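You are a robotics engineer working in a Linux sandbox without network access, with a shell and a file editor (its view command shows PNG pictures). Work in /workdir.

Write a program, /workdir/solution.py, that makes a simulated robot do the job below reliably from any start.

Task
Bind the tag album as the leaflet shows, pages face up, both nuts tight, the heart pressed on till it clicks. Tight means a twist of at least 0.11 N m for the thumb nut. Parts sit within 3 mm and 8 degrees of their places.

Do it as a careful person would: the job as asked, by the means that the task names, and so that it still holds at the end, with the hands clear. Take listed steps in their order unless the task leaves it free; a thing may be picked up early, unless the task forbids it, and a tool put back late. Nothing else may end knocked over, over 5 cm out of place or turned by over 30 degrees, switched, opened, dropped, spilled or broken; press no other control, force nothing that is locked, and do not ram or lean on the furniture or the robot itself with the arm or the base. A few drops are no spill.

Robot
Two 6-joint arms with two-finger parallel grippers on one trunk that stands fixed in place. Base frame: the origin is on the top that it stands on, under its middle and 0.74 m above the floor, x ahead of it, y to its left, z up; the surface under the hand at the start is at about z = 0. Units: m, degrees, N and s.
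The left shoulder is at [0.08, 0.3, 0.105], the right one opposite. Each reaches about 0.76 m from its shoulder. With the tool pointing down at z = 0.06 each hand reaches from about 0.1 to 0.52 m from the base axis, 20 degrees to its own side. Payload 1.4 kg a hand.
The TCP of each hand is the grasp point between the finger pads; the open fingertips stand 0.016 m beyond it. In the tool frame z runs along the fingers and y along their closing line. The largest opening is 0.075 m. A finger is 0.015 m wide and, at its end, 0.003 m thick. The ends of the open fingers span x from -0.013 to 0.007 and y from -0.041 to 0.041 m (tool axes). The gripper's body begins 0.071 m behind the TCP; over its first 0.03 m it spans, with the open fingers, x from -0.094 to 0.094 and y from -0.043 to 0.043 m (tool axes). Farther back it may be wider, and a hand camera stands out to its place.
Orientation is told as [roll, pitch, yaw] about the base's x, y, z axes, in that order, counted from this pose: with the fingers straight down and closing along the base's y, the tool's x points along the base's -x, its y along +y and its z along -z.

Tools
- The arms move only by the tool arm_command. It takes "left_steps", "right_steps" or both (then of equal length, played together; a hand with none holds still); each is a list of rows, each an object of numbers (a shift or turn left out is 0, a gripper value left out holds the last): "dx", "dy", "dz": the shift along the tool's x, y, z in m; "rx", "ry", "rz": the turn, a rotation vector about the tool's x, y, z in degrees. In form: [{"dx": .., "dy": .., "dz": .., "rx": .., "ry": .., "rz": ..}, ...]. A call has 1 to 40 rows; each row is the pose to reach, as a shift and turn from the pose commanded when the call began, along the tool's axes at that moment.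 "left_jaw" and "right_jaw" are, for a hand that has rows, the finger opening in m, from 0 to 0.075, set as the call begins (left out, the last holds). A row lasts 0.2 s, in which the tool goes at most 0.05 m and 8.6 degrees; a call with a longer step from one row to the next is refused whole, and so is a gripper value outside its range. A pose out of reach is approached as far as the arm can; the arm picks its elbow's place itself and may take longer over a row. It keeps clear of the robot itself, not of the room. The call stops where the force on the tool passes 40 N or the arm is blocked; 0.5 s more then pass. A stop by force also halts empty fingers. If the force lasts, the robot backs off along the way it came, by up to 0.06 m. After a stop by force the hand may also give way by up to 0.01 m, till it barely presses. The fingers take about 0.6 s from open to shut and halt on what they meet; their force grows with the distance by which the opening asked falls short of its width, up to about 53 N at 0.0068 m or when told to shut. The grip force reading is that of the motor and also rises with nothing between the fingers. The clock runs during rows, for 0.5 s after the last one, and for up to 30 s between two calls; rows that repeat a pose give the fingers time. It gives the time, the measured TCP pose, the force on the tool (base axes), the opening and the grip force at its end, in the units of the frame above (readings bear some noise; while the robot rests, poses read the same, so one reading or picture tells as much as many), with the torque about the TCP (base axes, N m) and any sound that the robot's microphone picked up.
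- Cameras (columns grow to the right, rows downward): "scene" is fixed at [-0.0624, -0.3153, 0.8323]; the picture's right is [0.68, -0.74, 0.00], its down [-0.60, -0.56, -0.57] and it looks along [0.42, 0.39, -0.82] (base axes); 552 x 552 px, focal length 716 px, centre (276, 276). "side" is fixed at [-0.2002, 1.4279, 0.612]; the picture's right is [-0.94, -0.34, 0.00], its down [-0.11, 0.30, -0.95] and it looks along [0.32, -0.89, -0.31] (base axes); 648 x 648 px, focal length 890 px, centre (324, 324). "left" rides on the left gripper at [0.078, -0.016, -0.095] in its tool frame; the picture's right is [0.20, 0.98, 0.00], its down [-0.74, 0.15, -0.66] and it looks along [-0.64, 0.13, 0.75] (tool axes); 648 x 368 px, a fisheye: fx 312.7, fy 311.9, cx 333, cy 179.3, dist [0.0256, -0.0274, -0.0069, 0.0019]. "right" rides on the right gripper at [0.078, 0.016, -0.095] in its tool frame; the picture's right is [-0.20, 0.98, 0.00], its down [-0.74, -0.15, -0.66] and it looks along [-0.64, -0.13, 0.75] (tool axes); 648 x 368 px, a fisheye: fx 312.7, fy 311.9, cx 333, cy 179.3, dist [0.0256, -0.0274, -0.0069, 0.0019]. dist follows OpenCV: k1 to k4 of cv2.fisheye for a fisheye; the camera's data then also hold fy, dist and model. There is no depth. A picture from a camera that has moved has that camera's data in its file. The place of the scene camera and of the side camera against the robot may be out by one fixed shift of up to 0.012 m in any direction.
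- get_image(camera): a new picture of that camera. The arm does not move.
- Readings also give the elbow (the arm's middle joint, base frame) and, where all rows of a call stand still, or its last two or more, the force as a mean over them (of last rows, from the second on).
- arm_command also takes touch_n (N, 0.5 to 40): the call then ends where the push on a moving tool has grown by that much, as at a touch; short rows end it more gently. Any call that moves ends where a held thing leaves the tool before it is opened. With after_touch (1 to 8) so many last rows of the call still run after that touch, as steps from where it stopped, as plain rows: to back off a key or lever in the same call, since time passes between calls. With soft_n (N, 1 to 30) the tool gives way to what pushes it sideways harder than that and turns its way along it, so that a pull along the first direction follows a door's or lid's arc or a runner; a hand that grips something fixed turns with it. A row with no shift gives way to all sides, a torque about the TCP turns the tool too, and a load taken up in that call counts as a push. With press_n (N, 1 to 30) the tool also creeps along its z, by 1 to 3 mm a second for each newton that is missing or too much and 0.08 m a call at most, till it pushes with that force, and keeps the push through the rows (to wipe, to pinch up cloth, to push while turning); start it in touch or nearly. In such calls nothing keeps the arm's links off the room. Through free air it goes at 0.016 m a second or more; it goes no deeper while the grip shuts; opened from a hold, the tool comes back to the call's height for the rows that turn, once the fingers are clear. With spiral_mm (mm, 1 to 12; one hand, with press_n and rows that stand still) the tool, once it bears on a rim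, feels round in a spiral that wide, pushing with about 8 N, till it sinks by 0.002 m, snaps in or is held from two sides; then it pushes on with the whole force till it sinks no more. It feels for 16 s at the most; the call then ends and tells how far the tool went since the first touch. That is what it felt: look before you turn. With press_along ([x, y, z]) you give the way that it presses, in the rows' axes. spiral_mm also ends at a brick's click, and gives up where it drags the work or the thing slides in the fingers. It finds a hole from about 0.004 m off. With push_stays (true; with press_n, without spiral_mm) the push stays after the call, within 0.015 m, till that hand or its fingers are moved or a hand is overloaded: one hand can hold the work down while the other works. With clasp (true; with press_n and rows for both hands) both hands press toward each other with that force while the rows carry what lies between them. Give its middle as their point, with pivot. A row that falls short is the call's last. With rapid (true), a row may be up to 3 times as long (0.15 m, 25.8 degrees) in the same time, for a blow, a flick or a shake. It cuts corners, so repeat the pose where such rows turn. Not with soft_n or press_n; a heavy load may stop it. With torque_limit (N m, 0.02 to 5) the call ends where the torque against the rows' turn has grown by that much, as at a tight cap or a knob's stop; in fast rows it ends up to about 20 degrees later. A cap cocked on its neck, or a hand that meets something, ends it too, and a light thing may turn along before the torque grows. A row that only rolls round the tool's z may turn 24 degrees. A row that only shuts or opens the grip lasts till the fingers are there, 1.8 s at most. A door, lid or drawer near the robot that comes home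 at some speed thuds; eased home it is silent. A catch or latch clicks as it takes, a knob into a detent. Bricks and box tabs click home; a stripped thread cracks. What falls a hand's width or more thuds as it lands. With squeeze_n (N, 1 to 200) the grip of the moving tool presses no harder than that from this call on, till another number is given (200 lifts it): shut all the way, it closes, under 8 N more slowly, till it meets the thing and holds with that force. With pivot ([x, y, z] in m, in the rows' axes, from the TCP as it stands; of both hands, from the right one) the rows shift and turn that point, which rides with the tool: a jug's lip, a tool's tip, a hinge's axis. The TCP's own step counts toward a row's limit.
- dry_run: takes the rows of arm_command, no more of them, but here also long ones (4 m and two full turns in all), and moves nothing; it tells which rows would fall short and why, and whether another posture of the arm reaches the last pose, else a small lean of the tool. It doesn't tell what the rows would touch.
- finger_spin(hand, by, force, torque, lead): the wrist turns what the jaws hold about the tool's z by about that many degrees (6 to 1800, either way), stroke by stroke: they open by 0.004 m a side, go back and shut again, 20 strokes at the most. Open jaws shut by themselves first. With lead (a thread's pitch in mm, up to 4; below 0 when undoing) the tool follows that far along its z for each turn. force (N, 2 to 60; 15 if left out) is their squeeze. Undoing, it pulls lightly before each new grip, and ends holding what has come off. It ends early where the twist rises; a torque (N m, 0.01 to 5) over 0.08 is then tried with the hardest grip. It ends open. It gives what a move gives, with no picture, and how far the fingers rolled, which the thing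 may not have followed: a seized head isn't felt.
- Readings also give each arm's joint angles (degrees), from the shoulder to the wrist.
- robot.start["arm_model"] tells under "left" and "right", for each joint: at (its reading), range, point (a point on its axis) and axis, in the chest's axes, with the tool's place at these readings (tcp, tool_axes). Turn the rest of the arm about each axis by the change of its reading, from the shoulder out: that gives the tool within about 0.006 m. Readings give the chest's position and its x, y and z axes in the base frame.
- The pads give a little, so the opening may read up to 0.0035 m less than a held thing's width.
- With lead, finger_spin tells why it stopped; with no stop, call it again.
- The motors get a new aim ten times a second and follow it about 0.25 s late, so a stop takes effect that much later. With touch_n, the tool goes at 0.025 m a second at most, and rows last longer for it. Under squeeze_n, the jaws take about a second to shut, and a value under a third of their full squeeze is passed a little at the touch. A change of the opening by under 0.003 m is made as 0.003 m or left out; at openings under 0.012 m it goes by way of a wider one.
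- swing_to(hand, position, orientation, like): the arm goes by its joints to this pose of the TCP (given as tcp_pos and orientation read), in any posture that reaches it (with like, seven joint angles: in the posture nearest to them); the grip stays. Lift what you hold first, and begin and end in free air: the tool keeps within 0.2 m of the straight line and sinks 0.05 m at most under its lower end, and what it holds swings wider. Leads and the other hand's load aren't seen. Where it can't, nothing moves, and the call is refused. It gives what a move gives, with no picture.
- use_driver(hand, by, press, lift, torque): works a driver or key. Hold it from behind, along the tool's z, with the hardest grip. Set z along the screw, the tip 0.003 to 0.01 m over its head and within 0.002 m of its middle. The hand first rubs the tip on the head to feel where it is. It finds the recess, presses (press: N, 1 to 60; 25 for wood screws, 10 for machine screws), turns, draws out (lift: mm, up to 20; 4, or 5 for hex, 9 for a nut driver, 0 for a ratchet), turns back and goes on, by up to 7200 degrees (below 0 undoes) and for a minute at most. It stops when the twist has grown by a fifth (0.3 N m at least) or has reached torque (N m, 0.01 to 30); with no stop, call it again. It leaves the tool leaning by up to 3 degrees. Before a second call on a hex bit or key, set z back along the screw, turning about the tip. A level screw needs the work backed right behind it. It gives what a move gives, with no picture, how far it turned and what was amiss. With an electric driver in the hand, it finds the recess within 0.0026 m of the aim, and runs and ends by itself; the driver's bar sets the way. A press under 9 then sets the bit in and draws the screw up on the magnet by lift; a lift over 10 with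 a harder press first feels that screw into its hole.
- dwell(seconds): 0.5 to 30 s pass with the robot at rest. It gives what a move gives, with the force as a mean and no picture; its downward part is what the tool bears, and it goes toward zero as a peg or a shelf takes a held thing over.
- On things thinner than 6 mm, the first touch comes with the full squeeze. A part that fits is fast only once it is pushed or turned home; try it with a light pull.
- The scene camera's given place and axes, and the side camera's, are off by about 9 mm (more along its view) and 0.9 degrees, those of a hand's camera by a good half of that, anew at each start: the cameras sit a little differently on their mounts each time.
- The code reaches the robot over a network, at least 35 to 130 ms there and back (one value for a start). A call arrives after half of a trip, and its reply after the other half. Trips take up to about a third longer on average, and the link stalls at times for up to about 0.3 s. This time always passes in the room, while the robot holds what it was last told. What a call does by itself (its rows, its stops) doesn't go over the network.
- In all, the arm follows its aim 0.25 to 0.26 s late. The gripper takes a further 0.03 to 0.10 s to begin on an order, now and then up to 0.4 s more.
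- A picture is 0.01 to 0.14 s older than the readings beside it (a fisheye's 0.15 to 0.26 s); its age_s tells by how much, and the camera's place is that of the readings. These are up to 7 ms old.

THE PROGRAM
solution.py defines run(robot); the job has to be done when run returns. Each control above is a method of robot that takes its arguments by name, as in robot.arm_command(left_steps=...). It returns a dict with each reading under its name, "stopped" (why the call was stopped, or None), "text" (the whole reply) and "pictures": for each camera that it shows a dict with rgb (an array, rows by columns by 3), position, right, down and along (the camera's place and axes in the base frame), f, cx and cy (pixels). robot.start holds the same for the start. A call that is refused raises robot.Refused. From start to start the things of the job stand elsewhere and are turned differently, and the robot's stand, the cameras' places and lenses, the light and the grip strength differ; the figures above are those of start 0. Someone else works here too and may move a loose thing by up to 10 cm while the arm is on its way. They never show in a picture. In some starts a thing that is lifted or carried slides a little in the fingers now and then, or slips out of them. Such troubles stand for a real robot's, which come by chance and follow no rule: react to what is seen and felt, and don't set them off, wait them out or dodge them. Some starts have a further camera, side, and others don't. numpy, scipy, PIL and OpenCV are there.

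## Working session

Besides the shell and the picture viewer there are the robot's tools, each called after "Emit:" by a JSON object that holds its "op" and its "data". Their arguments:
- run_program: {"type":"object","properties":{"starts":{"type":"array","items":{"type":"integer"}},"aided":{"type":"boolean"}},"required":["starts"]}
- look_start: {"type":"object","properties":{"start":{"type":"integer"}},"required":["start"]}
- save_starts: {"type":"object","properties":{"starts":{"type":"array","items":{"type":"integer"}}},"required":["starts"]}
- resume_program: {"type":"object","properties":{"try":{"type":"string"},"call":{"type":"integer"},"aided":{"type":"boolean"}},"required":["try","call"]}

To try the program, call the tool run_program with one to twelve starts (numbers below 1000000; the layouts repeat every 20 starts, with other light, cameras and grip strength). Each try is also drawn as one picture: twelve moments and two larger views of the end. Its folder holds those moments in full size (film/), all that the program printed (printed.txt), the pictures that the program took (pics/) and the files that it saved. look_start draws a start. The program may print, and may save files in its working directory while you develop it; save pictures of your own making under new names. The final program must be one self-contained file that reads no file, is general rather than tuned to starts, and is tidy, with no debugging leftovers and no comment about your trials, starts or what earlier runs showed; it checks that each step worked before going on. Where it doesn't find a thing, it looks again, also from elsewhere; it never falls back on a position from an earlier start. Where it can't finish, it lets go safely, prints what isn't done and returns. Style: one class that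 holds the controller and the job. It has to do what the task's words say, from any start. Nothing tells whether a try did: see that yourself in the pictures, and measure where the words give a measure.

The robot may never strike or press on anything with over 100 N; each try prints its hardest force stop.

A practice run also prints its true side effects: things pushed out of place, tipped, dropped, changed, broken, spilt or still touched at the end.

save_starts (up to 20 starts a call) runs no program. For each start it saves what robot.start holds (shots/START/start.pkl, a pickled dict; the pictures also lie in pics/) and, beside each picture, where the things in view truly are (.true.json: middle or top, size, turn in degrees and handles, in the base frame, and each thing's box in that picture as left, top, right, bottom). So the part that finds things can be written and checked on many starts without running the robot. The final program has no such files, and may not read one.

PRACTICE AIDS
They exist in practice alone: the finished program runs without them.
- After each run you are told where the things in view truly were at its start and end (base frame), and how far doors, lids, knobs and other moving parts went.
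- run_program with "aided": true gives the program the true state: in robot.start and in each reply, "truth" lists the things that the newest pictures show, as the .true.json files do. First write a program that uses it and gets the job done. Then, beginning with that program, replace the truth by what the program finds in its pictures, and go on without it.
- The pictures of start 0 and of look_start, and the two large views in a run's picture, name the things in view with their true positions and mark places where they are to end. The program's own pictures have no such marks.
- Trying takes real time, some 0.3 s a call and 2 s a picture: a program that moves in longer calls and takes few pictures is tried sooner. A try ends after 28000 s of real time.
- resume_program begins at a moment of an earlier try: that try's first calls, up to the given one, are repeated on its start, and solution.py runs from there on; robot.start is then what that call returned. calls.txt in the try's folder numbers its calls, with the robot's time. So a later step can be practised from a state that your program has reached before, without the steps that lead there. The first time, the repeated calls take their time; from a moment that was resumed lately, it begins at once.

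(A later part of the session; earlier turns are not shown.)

```bash
cd /workdir && ls -la && cat tk.py kin.py && cat g.json
```

```text
total 667252
drwxr-xr-x  7 agent agent      4096 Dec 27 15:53 .
drwxr-xr-x 22 root  root       4096 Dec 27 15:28 ..
-rw-r--r--  1 agent agent      1987 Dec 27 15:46 ba.py
-rw-r--r--  1 agent agent 637322302 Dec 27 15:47 cal.pkl
-rw-r--r--  1 agent agent  45818870 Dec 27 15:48 fing.pkl
-rw-r--r--  1 agent agent      7614 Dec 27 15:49 fing2.pkl
-rw-r--r--  1 agent agent      1496 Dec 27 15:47 g.json
-rw-r--r--  1 agent agent       717 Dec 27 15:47 kin.py
-rw-r--r--  1 agent agent       651 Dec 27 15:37 mont.py
drwxr-xr-x  2 agent agent      4096 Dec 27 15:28 pics
drwxr-xr-x 11 agent agent      4096 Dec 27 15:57 runs
drwxr-xr-x 22 agent agent      4096 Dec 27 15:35 shots
-rw-r--r--  1 agent agent      1392 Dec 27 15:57 solution.py
drwxr-xr-x  3 agent agent      4096 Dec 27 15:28 start0
-rw-r--r--  1 agent agent       734 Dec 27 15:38 t1.py
-rw-r--r--  1 agent agent      2266 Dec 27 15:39 t2.py
-rw-r--r--  1 agent agent       745 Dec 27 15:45 t3.py
-rw-r--r--  1 agent agent      1982 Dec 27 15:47 t4.py
-rw-r--r--  1 agent agent      1794 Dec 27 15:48 t5.py
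-rw-r--r--  1 agent agent      1822 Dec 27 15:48 t6.py
-rw-r--r--  1 agent agent      4152 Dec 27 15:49 t7.py
-rw-r--r--  1 agent agent       755 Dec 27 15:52 t8.py
-rw-r--r--  1 agent agent       836 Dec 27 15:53 t9.py
-rw-r--r--  1 agent agent      1772 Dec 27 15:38 tk.py
drwxr-xr-x  2 agent agent      4096 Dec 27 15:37 v
-rw-r--r--  1 agent agent     12253 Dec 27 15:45 vis0.py
import numpy as np, cv2, json, glob, pickle
from PIL import Image
from scipy.spatial.transform import Rotation as Rot
def load(f):
    d=json.load(open(f.replace('.png','.json')))
    d={k:(np.array(v) if isinstance(v,list) else v) for k,v in d.items()}
    d['rgb']=np.array(Image.open(f).convert('RGB')); return d
def camT(p):
    T=np.eye(4); M=np.stack([p['right'],p['down'],p['along']],1); u,_,v=np.linalg.svd(M); T[:3,:3]=u@v; T[:3,3]=p['position']; return T
def projc(p,X):
    if 'dist' in p:
        r=np.hypot(X[...,0],X[...,1])+1e-12; t=np.arctan2(r,X[...,2]); k=p['dist']; t2=t*t
        d=t*(1+t2*(k[0]+t2*(k[1]+t2*(k[2]+t2*k[3]))))/r
        return np.stack([p['cx']+p['f']*d*X[...,0],p['cy']+p['fy']*d*X[...,1]],-1)
    return np.stack([p['cx']+p['f']*X[...,0]/X[...,2],p['cy']+p['f']*X[...,1]/X[...,2]],-1)
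def proj(p,T,X): return projc(p,(X-T[:3,3])@T[:3,:3])
def rays(p,uv):
    uv=np.asarray(uv,float)
    x=(uv[...,0]-p['cx'])/p['f']; y=(uv[...,1]-p['cy'])/p.get('fy',p['f'])
    if 'dist' not in p:
        v=np.stack([x,y,np.ones_like(x)],-1); return v/np.linalg.norm(v,axis=-1,keepdims=True)
    rd=np.hypot(x,y)+1e-12; t=rd.copy(); k=p['dist']
    for _ in range(12):
        t2=t*t; t=rd/(1+t2*(k[0]+t2*(k[1]+t2*(k[2]+t2*k[3]))))
    return np.stack([np.sin(t)*x/rd,np.sin(t)*y/rd,np.cos(t)],-1)
def ortho(p,T,x0,x1,y0,y1,z,res):
    # up=+x, left=+y
    xs=np.arange(x1,x0,-res); ys=np.arange(y1,y0,-res)
    X=np.stack(np.broadcast_arrays(xs[:,None],ys[None,:],z),-1)
    uv=proj(p,T,X).astype(np.float32)
    return cv2.remap(p['rgb'],uv[...,0],uv[...,1],cv2.INTER_CUBIC)
def expT(v):
    T=np.eye(4); T[:3,:3]=Rot.from_rotvec(v[3:]).as_matrix(); T[:3,3]=v[:3]; return T
def logT(T): return np.r_[T[:3,3],Rot.from_matrix(T[:3,:3]).as_rotvec()]
import numpy as np
from tk import *
R0=np.diag([-1.,1,-1])
def rpy(R): return Rot.from_matrix(R@R0.T).as_euler('xyz',degrees=True)
def mat(o): return Rot.from_euler('xyz',o,degrees=True).as_matrix()@R0
J=[0,1,3,4,5,6]
def fk(M,q,chest=np.array([0,0,.105])):
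    T=np.eye(4); T[:3,3]=chest; ax=[];pt=[]
    for j,a in zip(J,q):
        u=np.array(M['axis'][j]); u=u/np.linalg.norm(u); p=np.array(M['point'][j]); ax.append(T[:3,:3]@u); pt.append(T[:3,:3]@p+T[:3,3])
        S=np.eye(4); S[:3,:3]=Rot.from_rotvec(u*np.radians(a-M['at'][j])).as_matrix(); S[:3,3]=p-S[:3,:3]@p; T=T@S
    E=np.eye(4); u,_,v=np.linalg.svd(np.array(M['tool_axes']).T); E[:3,:3]=u@v; E[:3,3]=M['tcp']
    return T@E,np.array(ax),np.array(pt)
{"bz": 10.311604337205575, "pz": 18.7, "pt": 3.28469367293034, "lt": 3.506189382392117, "hx": 19.061608769609663, "hy": 40.00949083299099, "hr": 3.380901237108972, "lx": -8.505981987088122, "la": 32.86728847564641, "lb": 99.79585829079357, "ty": 32.014900969699895, "tx": -8.442419465043939, "tr": 13.563877352242562, "ra": 24.09167000411685, "rb": 28.171651488636968, "rr": 5.796689614251945, "r1": -5.951746261092775, "r2": 1.0244033825766372, "r3": 7.930150016551162, "Hx": 4.974627165342992, "Hy": 7.269968130974159, "Hr": 7.528000002683349, "Ht": 12.603474183067746, "H1": -5.0, "bt": 3.662352292316429, "nx": 36.54572506989642, "ny": 64.44828524136926, "nw": 7.810208215077276, "ng": 34.11295678552334, "nz": 16.771993978272373, "ft": 3.3116641283003676, "fl": 5.6767611387214885, "sx": -8.40315737962699, "sy": -30.78558608778232, "sa": 5.888224368490934, "sb": 9.00165610043753, "fla": 32.90752202699264, "flb": 99.85766648203331, "flx": -8.434074059884283, "railx": 32.02477956179367, "railw": 7.716801179901602, "railc": -183.96958222628234, "raill": 169.72850610711077, "kx": 89.96037657679652, "ky": 0.166150166950999, "ka": 20.550966693079616, "kb": 24.060380285079532, "kz": 19.368180157384348, "ksa": 6.212681119948924, "ksb": 9.64332411954478, "st": 4.259788341232905, "pr": 2.9437630654452622, "ptop": 47.37298604619973, "cr":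 3.1017915847189994, "scr": 3.263770832425962, "bx": 0.1280447264566856, "by": 0.09453385634340125, "ax": -35.051713654929166, "ay": -0.0054298209119999}
```

```bash
cd /workdir && cat vis0.py && cat t7.py && cat t4.py && ls runs/007_start4/pics runs/007_start4
```

```text
import numpy as np, cv2
from types import SimpleNamespace as NS
from scipy.spatial.transform import Rotation as Rot
from tk import projc, rays, camT, expT, logT, load
GREY=(175,177,173); WOOD=(180,140,100); KRAFT=(165,128,88); CREAM=(228,228,218); WHITE=(222,225,228); BRASS=(140,105,25); DARK=(45,42,42)
RED=(165,65,95); NAVY=(58,72,122); LEAF=(70,128,92); DESK=(190,165,120)
PAGE=dict(green=(80,148,102),blue=(75,118,185),pink=(232,165,188))
def trans(x=0,y=0,z=0,yaw=0): return expT([x,y,z,0,0,np.radians(yaw)])
def apply(T,X): return X@T[:3,:3].T+T[:3,3]
def seg(a,b,n): return np.linspace(a,b,n,endpoint=False)
def arc(c,r,a,b,n):
    t=np.radians(seg(a,b,n)); return np.c_[c[0]+r*np.cos(t),c[1]+r*np.sin(t)]
def put(o,x,y,yaw=0):
    c,s=np.cos(np.radians(yaw)),np.sin(np.radians(yaw)); return o@np.array([[c,s],[-s,c]])+[x,y]
def box(a,b,na,nb,r=0):
    a,b=a/2,b/2; o=[]
    for k,(p,q,n) in enumerate([(a,b,nb),(b,a,na)]*2):
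        s=seg((p,r-q),(p,q-r),n)
        if r: s=np.vstack([s,arc((p-r,q-r),r,0,90,3)])
        o.append(put(s,0,0,90*k))
    return np.vstack(o)
def disc(r,n=16): return arc((0,0),r,0,360,n)
def valentine(a,b,c=1):
    t=seg(0,2*np.pi,36)
    return np.c_[b*(13*np.cos(t)-5*np.cos(2*t)-2*np.cos(3*t)-np.cos(4*t))/16,a*np.sin(t)**3]
def lobed(lx,ly,r,tip):
    d=np.hypot(lx+tip,ly); end=np.degrees(np.arctan2(-ly,-tip-lx)-np.arccos(r/d))+360
    st=-np.degrees(np.arcsin(min(ly/r,1)))
    a=arc((lx,ly),r,st,end,11); e=arc((lx,ly),r,end,end+1,1)[0]
    h=np.vstack([a,seg(e,(-tip,0),7)])
    return np.vstack([h,[(-tip,0)],h[:0:-1]*[1,-1]])
def prism(o,z0,z1,col,marks=(),w=1.,post=False,side=0.62):
    return NS(o=o/1000,z0=z0/1000,z1=z1/1000,col=np.array(col,float),marks=[(m/1000,np.array(c,float)) for m,c in marks],w=w,post=post,side=side)
G=dict(bz=10.7,pz=18.7,pt=3,lt=3.5,hx=20,hy=41,hr=3.2,lx=-7.7,la=33.5,lb=101,ty=32.3,tx=-7.6,tr=13.4,ra=24,rb=28,rr=5.5,r1=-4.5,r2=2,r3=8,
 Hx=5,Hy=6.5,Hr=7.7,Ht=12.5,H1=-5,bt=3.,nx=37,ny=65,nw=8,ng=34,nz=19,ft=3,fl=6,sx=-7,sy=-32,sa=5.5,sb=9,fla=33.5,flb=101,flx=-7.7,
 railx=32,railw=8,railc=-184,raill=170,kx=95,ky=0,ka=22,kb=26,kz=20,ksa=5.5,ksb=9,st=4,pr=2.6,ptop=47.6,cr=4,scr=3,bx=0,by=0,ax=-35,ay=0)
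def shapes(g):
    g=NS(**g); S={}
    holes=lambda x:[(put(disc(g.hr),x,s*g.hy),DARK) for s in(1,-1)]
    def label(tags):
        m=[]
        for (k,c),y,yaw in zip(tags,(g.ty,0,-g.ty),(g.r1,g.r2,g.r3)):
            o={'o':disc(g.tr,28),'r':box(g.ra,g.rb,5,6,g.rr),'h':lobed(g.Hx,g.Hy,g.Hr,g.Ht)}[k]
            m.append((put(o,g.tx,y,yaw),c))
        return m
    lab=put(box(g.la,g.lb,11,33),g.lx,0); sheet=box(56,112,16,34,g.cr)
    tags=dict(green=[('h',RED),('o',NAVY),('r',LEAF)],blue=[('h',LEAF),('o',RED),('r',NAVY)],pink=[('r',NAVY),('h',LEAF),('o',RED)])
    for c in PAGE: S[c]=[prism(sheet,0,g.pt,PAGE[c],holes(g.hx),.5),prism(lab,g.pt,g.pt+g.lt,CREAM,label(tags[c]),.7)]
    S['back']=[prism(sheet,0,g.bt,KRAFT,(),.3),prism(lab,g.bt,g.bt+g.lt,CREAM,label(tags['green']),.7)]+[prism(put(disc(g.pr,24),g.hx,s*g.hy),g.bt,g.ptop-g.bz,BRASS,post=True,side=.9,w=.5) for s in(1,-1)]
    S['front']=[prism(sheet,0,g.ft,KRAFT,holes(g.hx),.5),prism(put(box(g.fla,g.flb,11,33),g.flx,0),g.ft,g.ft+g.fl,CREAM,[(put(box(g.sa,g.sb,2,3),g.sx,g.sy),DARK)],.7)]
    S['strip']=[prism(box(16,112,4,34,g.scr),0,g.st,WHITE,holes(0),.7)]
    b=[prism(put(box(300,560,40,70),g.bx,g.by),0,g.bz,GREY,w=.5)]
    for s in(1,-1):
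        b.append(prism(put(box(2*g.nx,g.nw,24,3),-35,s*(g.ny-g.nw/2)),g.bz,g.nz+.01,WOOD,w=.5))
        for q in(1,-1): b.append(prism(put(box(g.nw,g.ny-g.nw-g.ng,3,8),-35+q*(g.nx-g.nw/2),s*(g.ny-g.nw+g.ng)/2),g.bz,g.nz,WOOD,w=.5))
        b.append(prism(put(box(g.railw,g.raill,3,50),-65+s*g.railx,g.railc),g.bz,g.pz,WOOD,w=.5))
    b.append(prism(put(box(g.ka,g.kb,7,8),g.kx,g.ky),g.bz,g.kz,WOOD,[(put(box(g.ksa,g.ksb,2,3),g.kx,g.ky),DARK)],w=.5))
    S['board']=b
    return S
def layout(g):
    S=shapes(g); z=g['pz']/1000
    L=[('board',S['board'],np.eye(4)),('back',S['back'],trans(g['ax']/1000,g['ay']/1000,g['bz']/1000)),('front',S['front'],trans(.095,-.195,z))]
    L+=[(c,S[c],trans(x,.2,z)) for c,x in(('blue',-.095),('green',.005),('pink',.1))]
    L+=[('strip%d'%k,S['strip'],trans(-.065,-.115-.046*k,z,90)) for k in range(4)]
    return L
def lift(o,z): return np.c_[o,np.full(len(o),z)]
def project(p,X):
    if 'dist' not in p: return projc(p,np.c_[X[:,:2],np.maximum(X[:,2],.01)])
    r=np.hypot(X[:,0],X[:,1])+1e-12; t=np.arctan2(r,X[:,2]); k=p['dist']; t2=np.minimum(t,1.3)**2
    d=t*(1+t2*(k[0]+t2*(k[1]+t2*(k[2]+t2*k[3]))))/r
    return np.c_[p['cx']+p['f']*d*X[:,0],p['cy']+p['fy']*d*X[:,1]]
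def fill(ids,uv,k): cv2.fillPoly(ids,[np.round(np.clip(uv,-4000,4000)*16).astype(np.int32)],int(k),cv2.LINE_8,4)
def points(L):
    """all candidate sample points, in a fixed order"""
    out=[]
    for name,shape,T in L:
        for q in shape:
            mid=lambda o:(o+np.roll(o,-1,0))/2
            P=[lift(mid(q.o),q.z1),lift(mid(q.o),q.z0)]+[lift(mid(m),q.z1) for m,c in q.marks]
            if q.post: P+=[lift(q.o,z) for z in np.linspace(q.z0,q.z1,14)[1:-1]]
            out.append(apply(T,np.vstack(P)))
    return np.vstack(out)
def render(p,C,L,mask):
    H,W=p['rgb'].shape[:2]; ids=np.zeros((H,W),np.int32); cols=[np.array(DESK,float),np.zeros(3)]
    Ci=np.linalg.inv(C); items=[]; n=0
    for b,(name,shape,T) in enumerate(L):
        for q in shape:
            items.append((apply(T,lift(q.o,q.z1))[:,2].mean(),n,b,q,Ci@T)); n+=len(q.o)*(14 if q.post else 2)+sum(len(m) for m,c in q.marks)
    face=np.full(n,-1); tan=np.zeros((n,3)); wt=np.zeros(n); body=np.zeros(n,int); kind=np.zeros(n,int)
    for _,i,b,q,M in sorted(items,key=lambda t:t[0]):
        eye=np.linalg.inv(M)[:3,3]; N=len(q.o); d=np.roll(q.o,-1,0)-q.o
        front=((eye[:2]-q.o)*np.c_[d[:,1],-d[:,0]]).sum(1)>0
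        top=project(p,apply(M,lift(q.o,q.z1))); bot=project(p,apply(M,lift(q.o,q.z0)))
        ks=len(cols); cols+=[q.col*q.side,q.col]
        for a in np.flatnonzero(front&~np.roll(front,1)):
            r=(a+np.arange(np.argmin(np.roll(front,-a))+1))%N
            fill(ids,np.vstack([top[r],bot[r[::-1]]]),ks)
        fill(ids,top,ks+1); i0=i
        face[i:i+N]=ks+1; tan[i:i+N]=lift(d,0)@M[:3,:3].T; wt[i:i+N]=q.w*np.where(front,.6,1); kind[i:i+N]=np.where(front,1,0); i+=N
        face[i:i+N]=np.where(front,ks,-1); tan[i:i+N]=tan[i-N:i]; wt[i:i+N]=q.w*.3; kind[i:i+N]=2; i+=N
        for m,c in q.marks:
            fill(ids,project(p,apply(M,lift(m,q.z1))),len(cols)); k=len(m)
            face[i:i+k]=len(cols); tan[i:i+k]=lift(np.roll(m,-1,0)-m,0)@M[:3,:3].T; wt[i:i+k]=1; kind[i:i+k]=3 if k>16 else 4; cols.append(c); i+=k
        if q.post:
            face[i:i+12*N]=np.tile(np.where(front!=np.roll(front,1),ks,-1),12); tan[i:i+12*N]=M[:3,2]*(q.z1-q.z0)/13; wt[i:i+12*N]=q.w; kind[i:i+12*N]=5; i+=12*N
        body[i0:i]=b
    ids[mask]=1
    return NS(ids=ids,cols=np.array(cols),face=face,tan=tan,wt=wt,body=body,kind=kind)
def prep(p):
    im=p['rgb'].astype(np.float32); g=cv2.GaussianBlur(im,(0,0),2)
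    lum=g.mean(2); sat=(g.max(2)-g.min(2))/(lum+1)
    ok=(lum>np.percentile(lum,50))&(sat<np.percentile(sat[lum>np.percentile(lum,50)],50))
    im=im*(np.array(GREY)/np.median(g[ok],0)).astype(np.float32)
    p['im']=cv2.GaussianBlur(im,(0,0),0.7)
    m=cv2.GaussianBlur(im,(0,0),1.2); dark=((m.max(2)<85)&(m.max(2)-m.min(2)<28)).astype(np.uint8)
    dark=cv2.morphologyEx(dark,cv2.MORPH_CLOSE,np.ones((5,5)))
    n,lab,st,_=cv2.connectedComponentsWithStats(cv2.morphologyEx(dark,cv2.MORPH_OPEN,np.ones((3,3))))
    big=np.flatnonzero(st[:,4]>1500)[1:]
    p['mask']=cv2.dilate(np.isin(lab,big).astype(np.uint8),np.ones((7,7)))>0
def look_up(a,uv):
    i=np.round(uv).astype(int); ok=(i[:,0]>=2)&(i[:,0]<a.shape[1]-2)&(i[:,1]>=2)&(i[:,1]<a.shape[0]-2)
    return np.where(ok,a[np.clip(i[:,1],0,a.shape[0]-1),np.clip(i[:,0],0,a.shape[1]-1)],1)
def search(im,uv,n,dc,reach):
    s=np.arange(-reach-1,reach+1.01,.5); t=np.c_[-n[:,1],n[:,0]]; prof=0
    for k in(-1.2,0,1.2):
        q=(uv[:,None]+k*t[:,None]+s[None,:,None]*n[:,None]).astype(np.float32)
        prof=prof+cv2.remap(im,q[...,0],q[...,1],cv2.INTER_CUBIC,borderMode=cv2.BORDER_REPLICATE)/3
    size=np.linalg.norm(dc,axis=1); g=((prof[:,2:]-prof[:,:-2])*(dc/size[:,None])[:,None]).sum(2); s=s[1:-1]
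    peak=(g[:,1:-1]>=g[:,2:])&(g[:,1:-1]>g[:,:-2])
    sc=np.where(peak,np.minimum(g[:,1:-1],size[:,None]*.3)*np.exp(-.5*(s[1:-1]/reach)**2*1.5),0); j=sc.argmax(1)+1; r=np.arange(len(j))
    a,b,c=g[r,j-1],g[r,j],g[r,j+1]
    off=s[j]+.25*(a-c)/np.minimum(a-2*b+c,-1e-6)
    return off,np.where(sc.max(1)>0,np.clip((b-4)/20,0,1)*np.clip(b/(size*.15),0,1),0)
def match(p,C,L,reach):
    R=render(p,C,L,p['mask']); X=apply(np.linalg.inv(C),points(L)); i=np.flatnonzero(R.face>=0)
    uv=project(p,X[i]); t=project(p,X[i]+R.tan[i]/2)-project(p,X[i]-R.tan[i]/2); ln=np.linalg.norm(t,axis=1)+1e-9; n=np.c_[t[:,1],-t[:,0]]/ln[:,None]
    a,b=look_up(R.ids,uv-1.6*n),look_up(R.ids,uv+1.6*n); a2,b2=look_up(R.ids,uv-2.8*n),look_up(R.ids,uv+2.8*n)
    dc=R.cols[b]-R.cols[a]
    ok=((a==R.face[i])!=(b==R.face[i]))&(a!=1)&(b!=1)&(a2!=1)&(b2!=1)&(np.linalg.norm(dc,axis=1)>25)
    w=R.wt[i]*np.sqrt(np.minimum(ln/4,1))*np.where((a==a2)&(b==b2),1,.4)
    i,uv,n,dc,w=i[ok],uv[ok],n[ok],dc[ok],w[ok]
    if not len(i): return None
    off,q=search(p['im'],uv,n,dc,reach); ok=q>0
    return NS(i=i[ok],obs=(uv+off[:,None]*n)[ok],n=n[ok],w=(w*q)[ok],pol=np.sign(dc.sum(1))[ok],kind=R.kind[i][ok],body=R.body[i][ok],total=w.sum())
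def solve(p,C,C0,sig,X,obs,n,w,scale,iters=5):
    for _ in range(iters):
        Y=apply(np.linalg.inv(C),X); uv=project(p,Y); r=((uv-obs)*n).sum(1)
        g=np.stack([((project(p,Y+e*1e-5)-uv)*n).sum(1)/1e-5 for e in np.eye(3)],1)
        J=-np.c_[g,np.cross(Y,g)]; ww=w*w/(1+(r/scale)**2)/max(scale,.5)**2
        A=J.T@(J*ww[:,None])+np.diag(1/sig**2); C=C@expT(-np.linalg.solve(A,J.T@(ww*r)+logT(np.linalg.inv(C0)@C)/sig**2))
    return C,r,np.linalg.inv(A)
def coarse(p,C,L,sig,reach=40,h=15):
    R=render(p,C,L,p['mask']); syn=cv2.GaussianBlur(R.cols[R.ids].astype(np.float32),(0,0),1.3); im=cv2.GaussianBlur(p['im'],(0,0),1.)
    f=lambda a:np.dstack([a.mean(2),a[...,0]-a[...,1],a[...,0]-a[...,2]])
    syn,im=f(syn),np.pad(f(im),((reach,reach),(reach,reach),(0,0)),mode='edge')
    free=cv2.erode((R.ids!=1).astype(np.uint8),np.ones((2*h+5,2*h+5)),borderValue=0)
    sc=sum(cv2.cornerMinEigenVal(np.ascontiguousarray(syn[...,k]),2*h-7) for k in range(3))*free
    U=[];V=[]
    for _ in range(50):
        y,x=np.unravel_index(sc.argmax(),sc.shape)
        if sc[y,x]<5: break
        cv2.circle(sc,(int(x),int(y)),18,0,-1)
        m=cv2.matchTemplate(im[y-h:y+h+2*reach+1,x-h:x+h+2*reach+1],syn[y-h:y+h+1,x-h:x+h+1],cv2.TM_CCOEFF_NORMED)
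        _,best,_,(u,v)=cv2.minMaxLoc(m)
        if best>.55: U.append((x,y)); V.append((x+u-reach,y+v-reach))
    if len(U)<4: return C,0
    U=np.array(U,float);V=np.array(V,float); d=rays(p,U)@C[:3,:3].T; X=C[:3,3]+d*((0.021-C[2,3])/d[:,2])[:,None]
    best=(0,C); rng=np.random.default_rng(0); n2=lambda k:np.tile(np.eye(2),(k,1)); rep=lambda a:np.repeat(a,2,0)
    for _ in range(30):
        s=rng.choice(len(U),3,replace=False); D=solve(p,C,C,sig,rep(X[s]),rep(V[s]),n2(3),np.full(6,30.),60,2)[0]
        e=np.linalg.norm(project(p,apply(np.linalg.inv(D),X))-V,axis=1); k=(1/(1+(e/4)**2)).sum()
        if k>best[0]: best=(k,D)
    D=solve(p,best[1],C,sig,rep(X),rep(V),n2(len(X)),np.ones(2*len(X)),2.5)[0]
    e=np.linalg.norm(project(p,apply(np.linalg.inv(D),X))-V,axis=1)
    return D,(e<3).sum()
SIG=np.r_[[.012]*3,[.05]*3]
def locate(p,C0,L,do_coarse=True):
    C=C0; k=0
    if do_coarse: C,k=coarse(p,C0,L,SIG)
    P=points(L)
    for reach,scale in((6,2),(4,1),(2.5,.6)):
        m=match(p,C,L,reach); C,r,cov=solve(p,C,C0,SIG,P[m.i],m.obs,m.n,m.w,scale)
    m.r=r; m.cov=cov; m.k=k; m.good=(m.w*(abs(r)<1)).sum()/m.total
    return C,m
def overlay(p,C,L,m,s=2):
    im=cv2.resize(p['rgb'],None,fx=s,fy=s,interpolation=cv2.INTER_CUBIC); uv=project(p,apply(np.linalg.inv(C),points(L)[m.i])); r=((uv-m.obs)*m.n).sum(1)
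    for (u,v),e in zip((uv+.5)*s-.5,r): cv2.circle(im,(int(u*16),int(v*16)),14,(0,255,0) if abs(e)<.6 else (255,0,255),-1,cv2.LINE_AA,4)
    return im
from vis0 import *
from kin import *
import pickle
from PIL import Image
np.set_printoptions(precision=1,suppress=True,linewidth=200)
Ms,items=pickle.load(open('fing.pkl','rb'))
for s,h,w,p in items: prep(p)
Z=np.array([16,14,6,-4,-12,-30,-48,-58.])
# columns: x outer, y outer, x inner near, y inner near, x inner far, y inner far
F=np.array([[2,2.5,2,0,-2,0],[3,2.8,3,0,-5,0],[3,3.5,3.5,0,-12,0],[3,4.5,4,0,-21,0],[3,6,5,1,-27,0],[3,15,7,2,-40,0],[3,24,8,4,-52,0],[3,24.5,9,4,-56,0]],float)
F=np.stack([F,F])
def ridges(F,h,w):
    out=[]
    for k,sg in enumerate((-1,1)):
        sg=sg if h=='left' else -sg
        out.append(np.stack([np.c_[F[k][:,2*j],sg*(w*500+F[k][:,2*j+1]),Z] for j in range(3)],1)/1000)
    return np.array(out)
NSG=[2,4,5,4,8,8,3]
def samples(Rg):
    P=[];T=[]
    for r in Rg:
        for j in range(3):
            for i,n in enumerate(NSG):
                for t in (np.arange(n)+.5)/n: P.append(r[i,j]*(1-t)+r[i+1,j]*t); T.append(r[i+1,j]-r[i,j])
        for a,b in((0,1),(1,2),(0,2)):
            for t in(.35,.65): P.append(r[0,a]*(1-t)+r[0,b]*t); T.append(r[0,b]-r[0,a])
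    return np.array(P),np.array(T)
def fmask(p,M,Rg):
    m=np.zeros(p['rgb'].shape[:2],np.uint8); Mi=np.linalg.inv(M)
    for r in Rg:
        for i in range(len(Z)-1): fill(m,cv2.convexHull(project(p,apply(Mi,r[i:i+2].reshape(-1,3))).astype(np.float32))[:,0],1)
    return m
def fmatch(p,M,Rg,reach):
    P,T=samples(Rg); Mi=np.linalg.inv(M); uv=project(p,apply(Mi,P)); t=project(p,apply(Mi,P+T*.1))-uv; n=np.c_[t[:,1],-t[:,0]]/np.linalg.norm(t,axis=1)[:,None]
    m=fmask(p,M,Rg); a,b=look_up(m,uv-1.3*n),look_up(m,uv+1.3*n); n[b>a]*=-1; i=np.flatnonzero((a!=b)&(uv[:,1]<300))
    off,q=search(p['im'],uv[i],n[i],np.full((len(i),3),130.),reach); ok=q>0
    return i[ok],(uv[i]+off[:,None]*n[i])[ok],n[i][ok],q[ok]
S=np.r_[[.003]*3,[.006]*3]; mounts={(s,h):Ms[h].copy() for s,h,w,p in items}
for it,(reach,sc) in enumerate([(20,8),(14,5),(8,3),(6,2),(4,1),(4,1),(3,.5),(3,.5),(3,.5),(3,.4),(3,.4)]):
    n=F.size; A=np.zeros((n,n)); b=np.zeros(n); RR=[]
    for key in mounts:
        h=key[1]; X=[];O=[];N=[];W=[];D=[]
        for s,hh,w,p in items:
            if (s,hh)!=key: continue
            i,obs,nn,q=fmatch(p,mounts[key],ridges(F,h,w),reach); P=samples(ridges(F,h,w))[0]
            ck=(h,round(w,3))
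            if 'cache' not in globals(): cache={}
            if ck not in cache: cache[ck]=np.stack([samples(ridges(F+np.eye(n)[k].reshape(F.shape),h,w))[0]-P for k in range(n)],2)
            X.append(P[i]);O.append(obs);N.append(nn);W.append(q*.5);D.append(cache[ck][i])
        X,O,N,W,D=map(np.concatenate,(X,O,N,W,D))
        C,r,_=solve(p,mounts[key],Ms[h],S,X,O,N,W,sc); mounts[key]=C
        Y=apply(np.linalg.inv(C),X); uv=project(p,Y); r=((uv-O)*N).sum(1); gr=np.stack([((project(p,Y+d*1e-5)-uv)*N).sum(1)/1e-5 for d in np.eye(3)],1); Jc=-np.c_[gr,np.cross(Y,gr)]
        Jf=np.einsum('ni,nik->nk',gr@C[:3,:3].T,D); w=W**2/(1+(r/sc)**2)/max(sc,.5)**2; U=Jc.T@(Jc*w[:,None])+np.diag(1/S**2); Wm=Jf.T@(Jc*w[:,None]); K=Wm@np.linalg.inv(U)
        A+=Jf.T@(Jf*w[:,None])-K@Wm.T; b+=Jf.T@(w*r)-K@(Jc.T@(w*r)+logT(np.linalg.inv(Ms[h])@C)/S**2); RR.append(r)
    damp=np.ones(F.shape)*(3 if it>1 else 1e4); damp[:,:2,3]=1e5; damp[:,:2,5]=1e5
    F-=np.linalg.solve(A+np.diag(damp.ravel()),b).reshape(F.shape); print(it,np.median(abs(np.concatenate(RR))))
print(F)
for h in Ms:
    a=np.array([logT(np.linalg.inv(Ms[h])@mounts[s,h]) for s in range(20)]); t=np.array([mounts[s,h][:3,3]-Ms[h][:3,3] for s in range(20)])*1e3
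    print(h,t.mean(0),t.std(0),np.degrees(a[:,3:]).mean(0),np.degrees(a[:,3:]).std(0)); print(t[[0,8,4]])
pickle.dump((F,mounts),open('fing2.pkl','wb'))
o=[]
for s,h,w,p in [items[k] for k in(3,40,42,46)]:
    im=cv2.resize(p['rgb'],None,fx=3,fy=3,interpolation=cv2.INTER_CUBIC); Rg=ridges(F,h,w); i,obs,nn,q=fmatch(p,mounts[s,h],Rg,3)
    for u,v in (project(p,apply(np.linalg.inv(mounts[s,h]),samples(Rg)[0]))+.5)*3-.5: cv2.circle(im,(int(u*16),int(v*16)),20,(0,255,0),-1,cv2.LINE_AA,4)
    o.append(im[330:930,450:1450])
Image.fromarray(np.vstack([np.hstack(o[:2]),np.hstack(o[2:])])).save('v/a.png')
from vis0 import *
from kin import *
import pickle
np.set_printoptions(precision=2,suppress=True,linewidth=200)
E=pickle.load(open('cal.pkl','rb'))
for s in(0,8,4):
  D=pickle.load(open(f'runs/003_start{s}/log.pkl','rb'))
  for h in('left','right'):
    M=D['model'][h]; rows=[];ys=[]; prev=None; dirs=[]; fe=[]
    for e in E:
        if (e['s'],e['h'])!=(s,h): continue
        q=np.array(e['r'][h+'_joint angles'])[J]; T,ax,pt=fk(M,q); fe.append(T[:3,3]-e['r'][h+'_tcp_pos'])
        Cr=camT(e['pic']); Ct=trans(*D['B'])@e['C']; c=T[:3,3]
        dT=Ct@np.linalg.inv(Cr); y=np.r_[apply(dT,c)-c,Rot.from_matrix(dT[:3,:3]).as_rotvec()]
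        Jq=np.vstack([np.cross(ax,c-pt).T,ax.T]); R=T[:3,:3]
        Jm=np.block([[R,np.zeros((3,3))],[np.zeros((3,3)),R]])
        ms=[((pt[1]+pt[2])/2,1.2,1),((pt[2]+pt[3])/2,1.,2),(pt[4],.4,3),(c-.12*R[:,2],.9,5)]
        tau=np.array([sum(np.cross(x-pt[j],[0,0,-9.81*m])@ax[j] for x,m,k in ms if k>=j) for j in range(6)])
        Jb=np.vstack([np.c_[np.eye(3),np.cross(np.eye(3),c-pt[0]).T],np.c_[np.zeros((3,3)),np.eye(3)]])
        d=np.zeros(6) if prev is None else np.tanh((q-prev)/.5); prev=q
        rows.append(dict(q=Jq,m=Jm,sag=(Jq*tau)[:,1:5],b=Jb,play=Jq*d,sg=(Jq*np.tanh(tau/.1))[:,3:5],lin=Jq*np.radians(q),c2=np.c_[Jq*np.sin(2*np.radians(q)),Jq*np.cos(2*np.radians(q))])); ys.append(y)
    W=np.r_[[1/.0003]*3,[1/.002]*3]; print(s,h,'fk err',np.abs(fe).max(0)*1e3)
    for use in(['q','m'],['q','m','sag'],['q','m','sag','b'],['q','m','sag','play'],['q','m','sag','sg'],['q','m','sag','lin'],['q','m','sag','b','play','sg','lin']):
        A=np.vstack([np.hstack([r[k] for k in use])*W[:,None] for r in rows]); y=np.concatenate([v*W for v in ys])
        x=np.linalg.solve(A.T@A+np.eye(A.shape[1])/.02**2,A.T@y); res=(y-A@x).reshape(-1,6)/W
        print('  ',use,res[:,:3].std(0)*1e3,np.degrees(res[:,3:].std(0)),np.degrees(x[12:]) if len(use)<5 else '')
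    print('   q',np.degrees(x[:6]),'m',x[6:9]*1e3,np.degrees(x[9:12]))
runs/007_start4:
calls.txt
film
film.png
pics
printed.txt
solution.py

runs/007_start4/pics:
000_left.json
000_left.png
000_right.json
000_right.png
000_scene.json
000_scene.png
000_side.json
000_side.png
046_left.json
046_left.png
050_left.json
050_left.png
053_left.json
053_left.png
```

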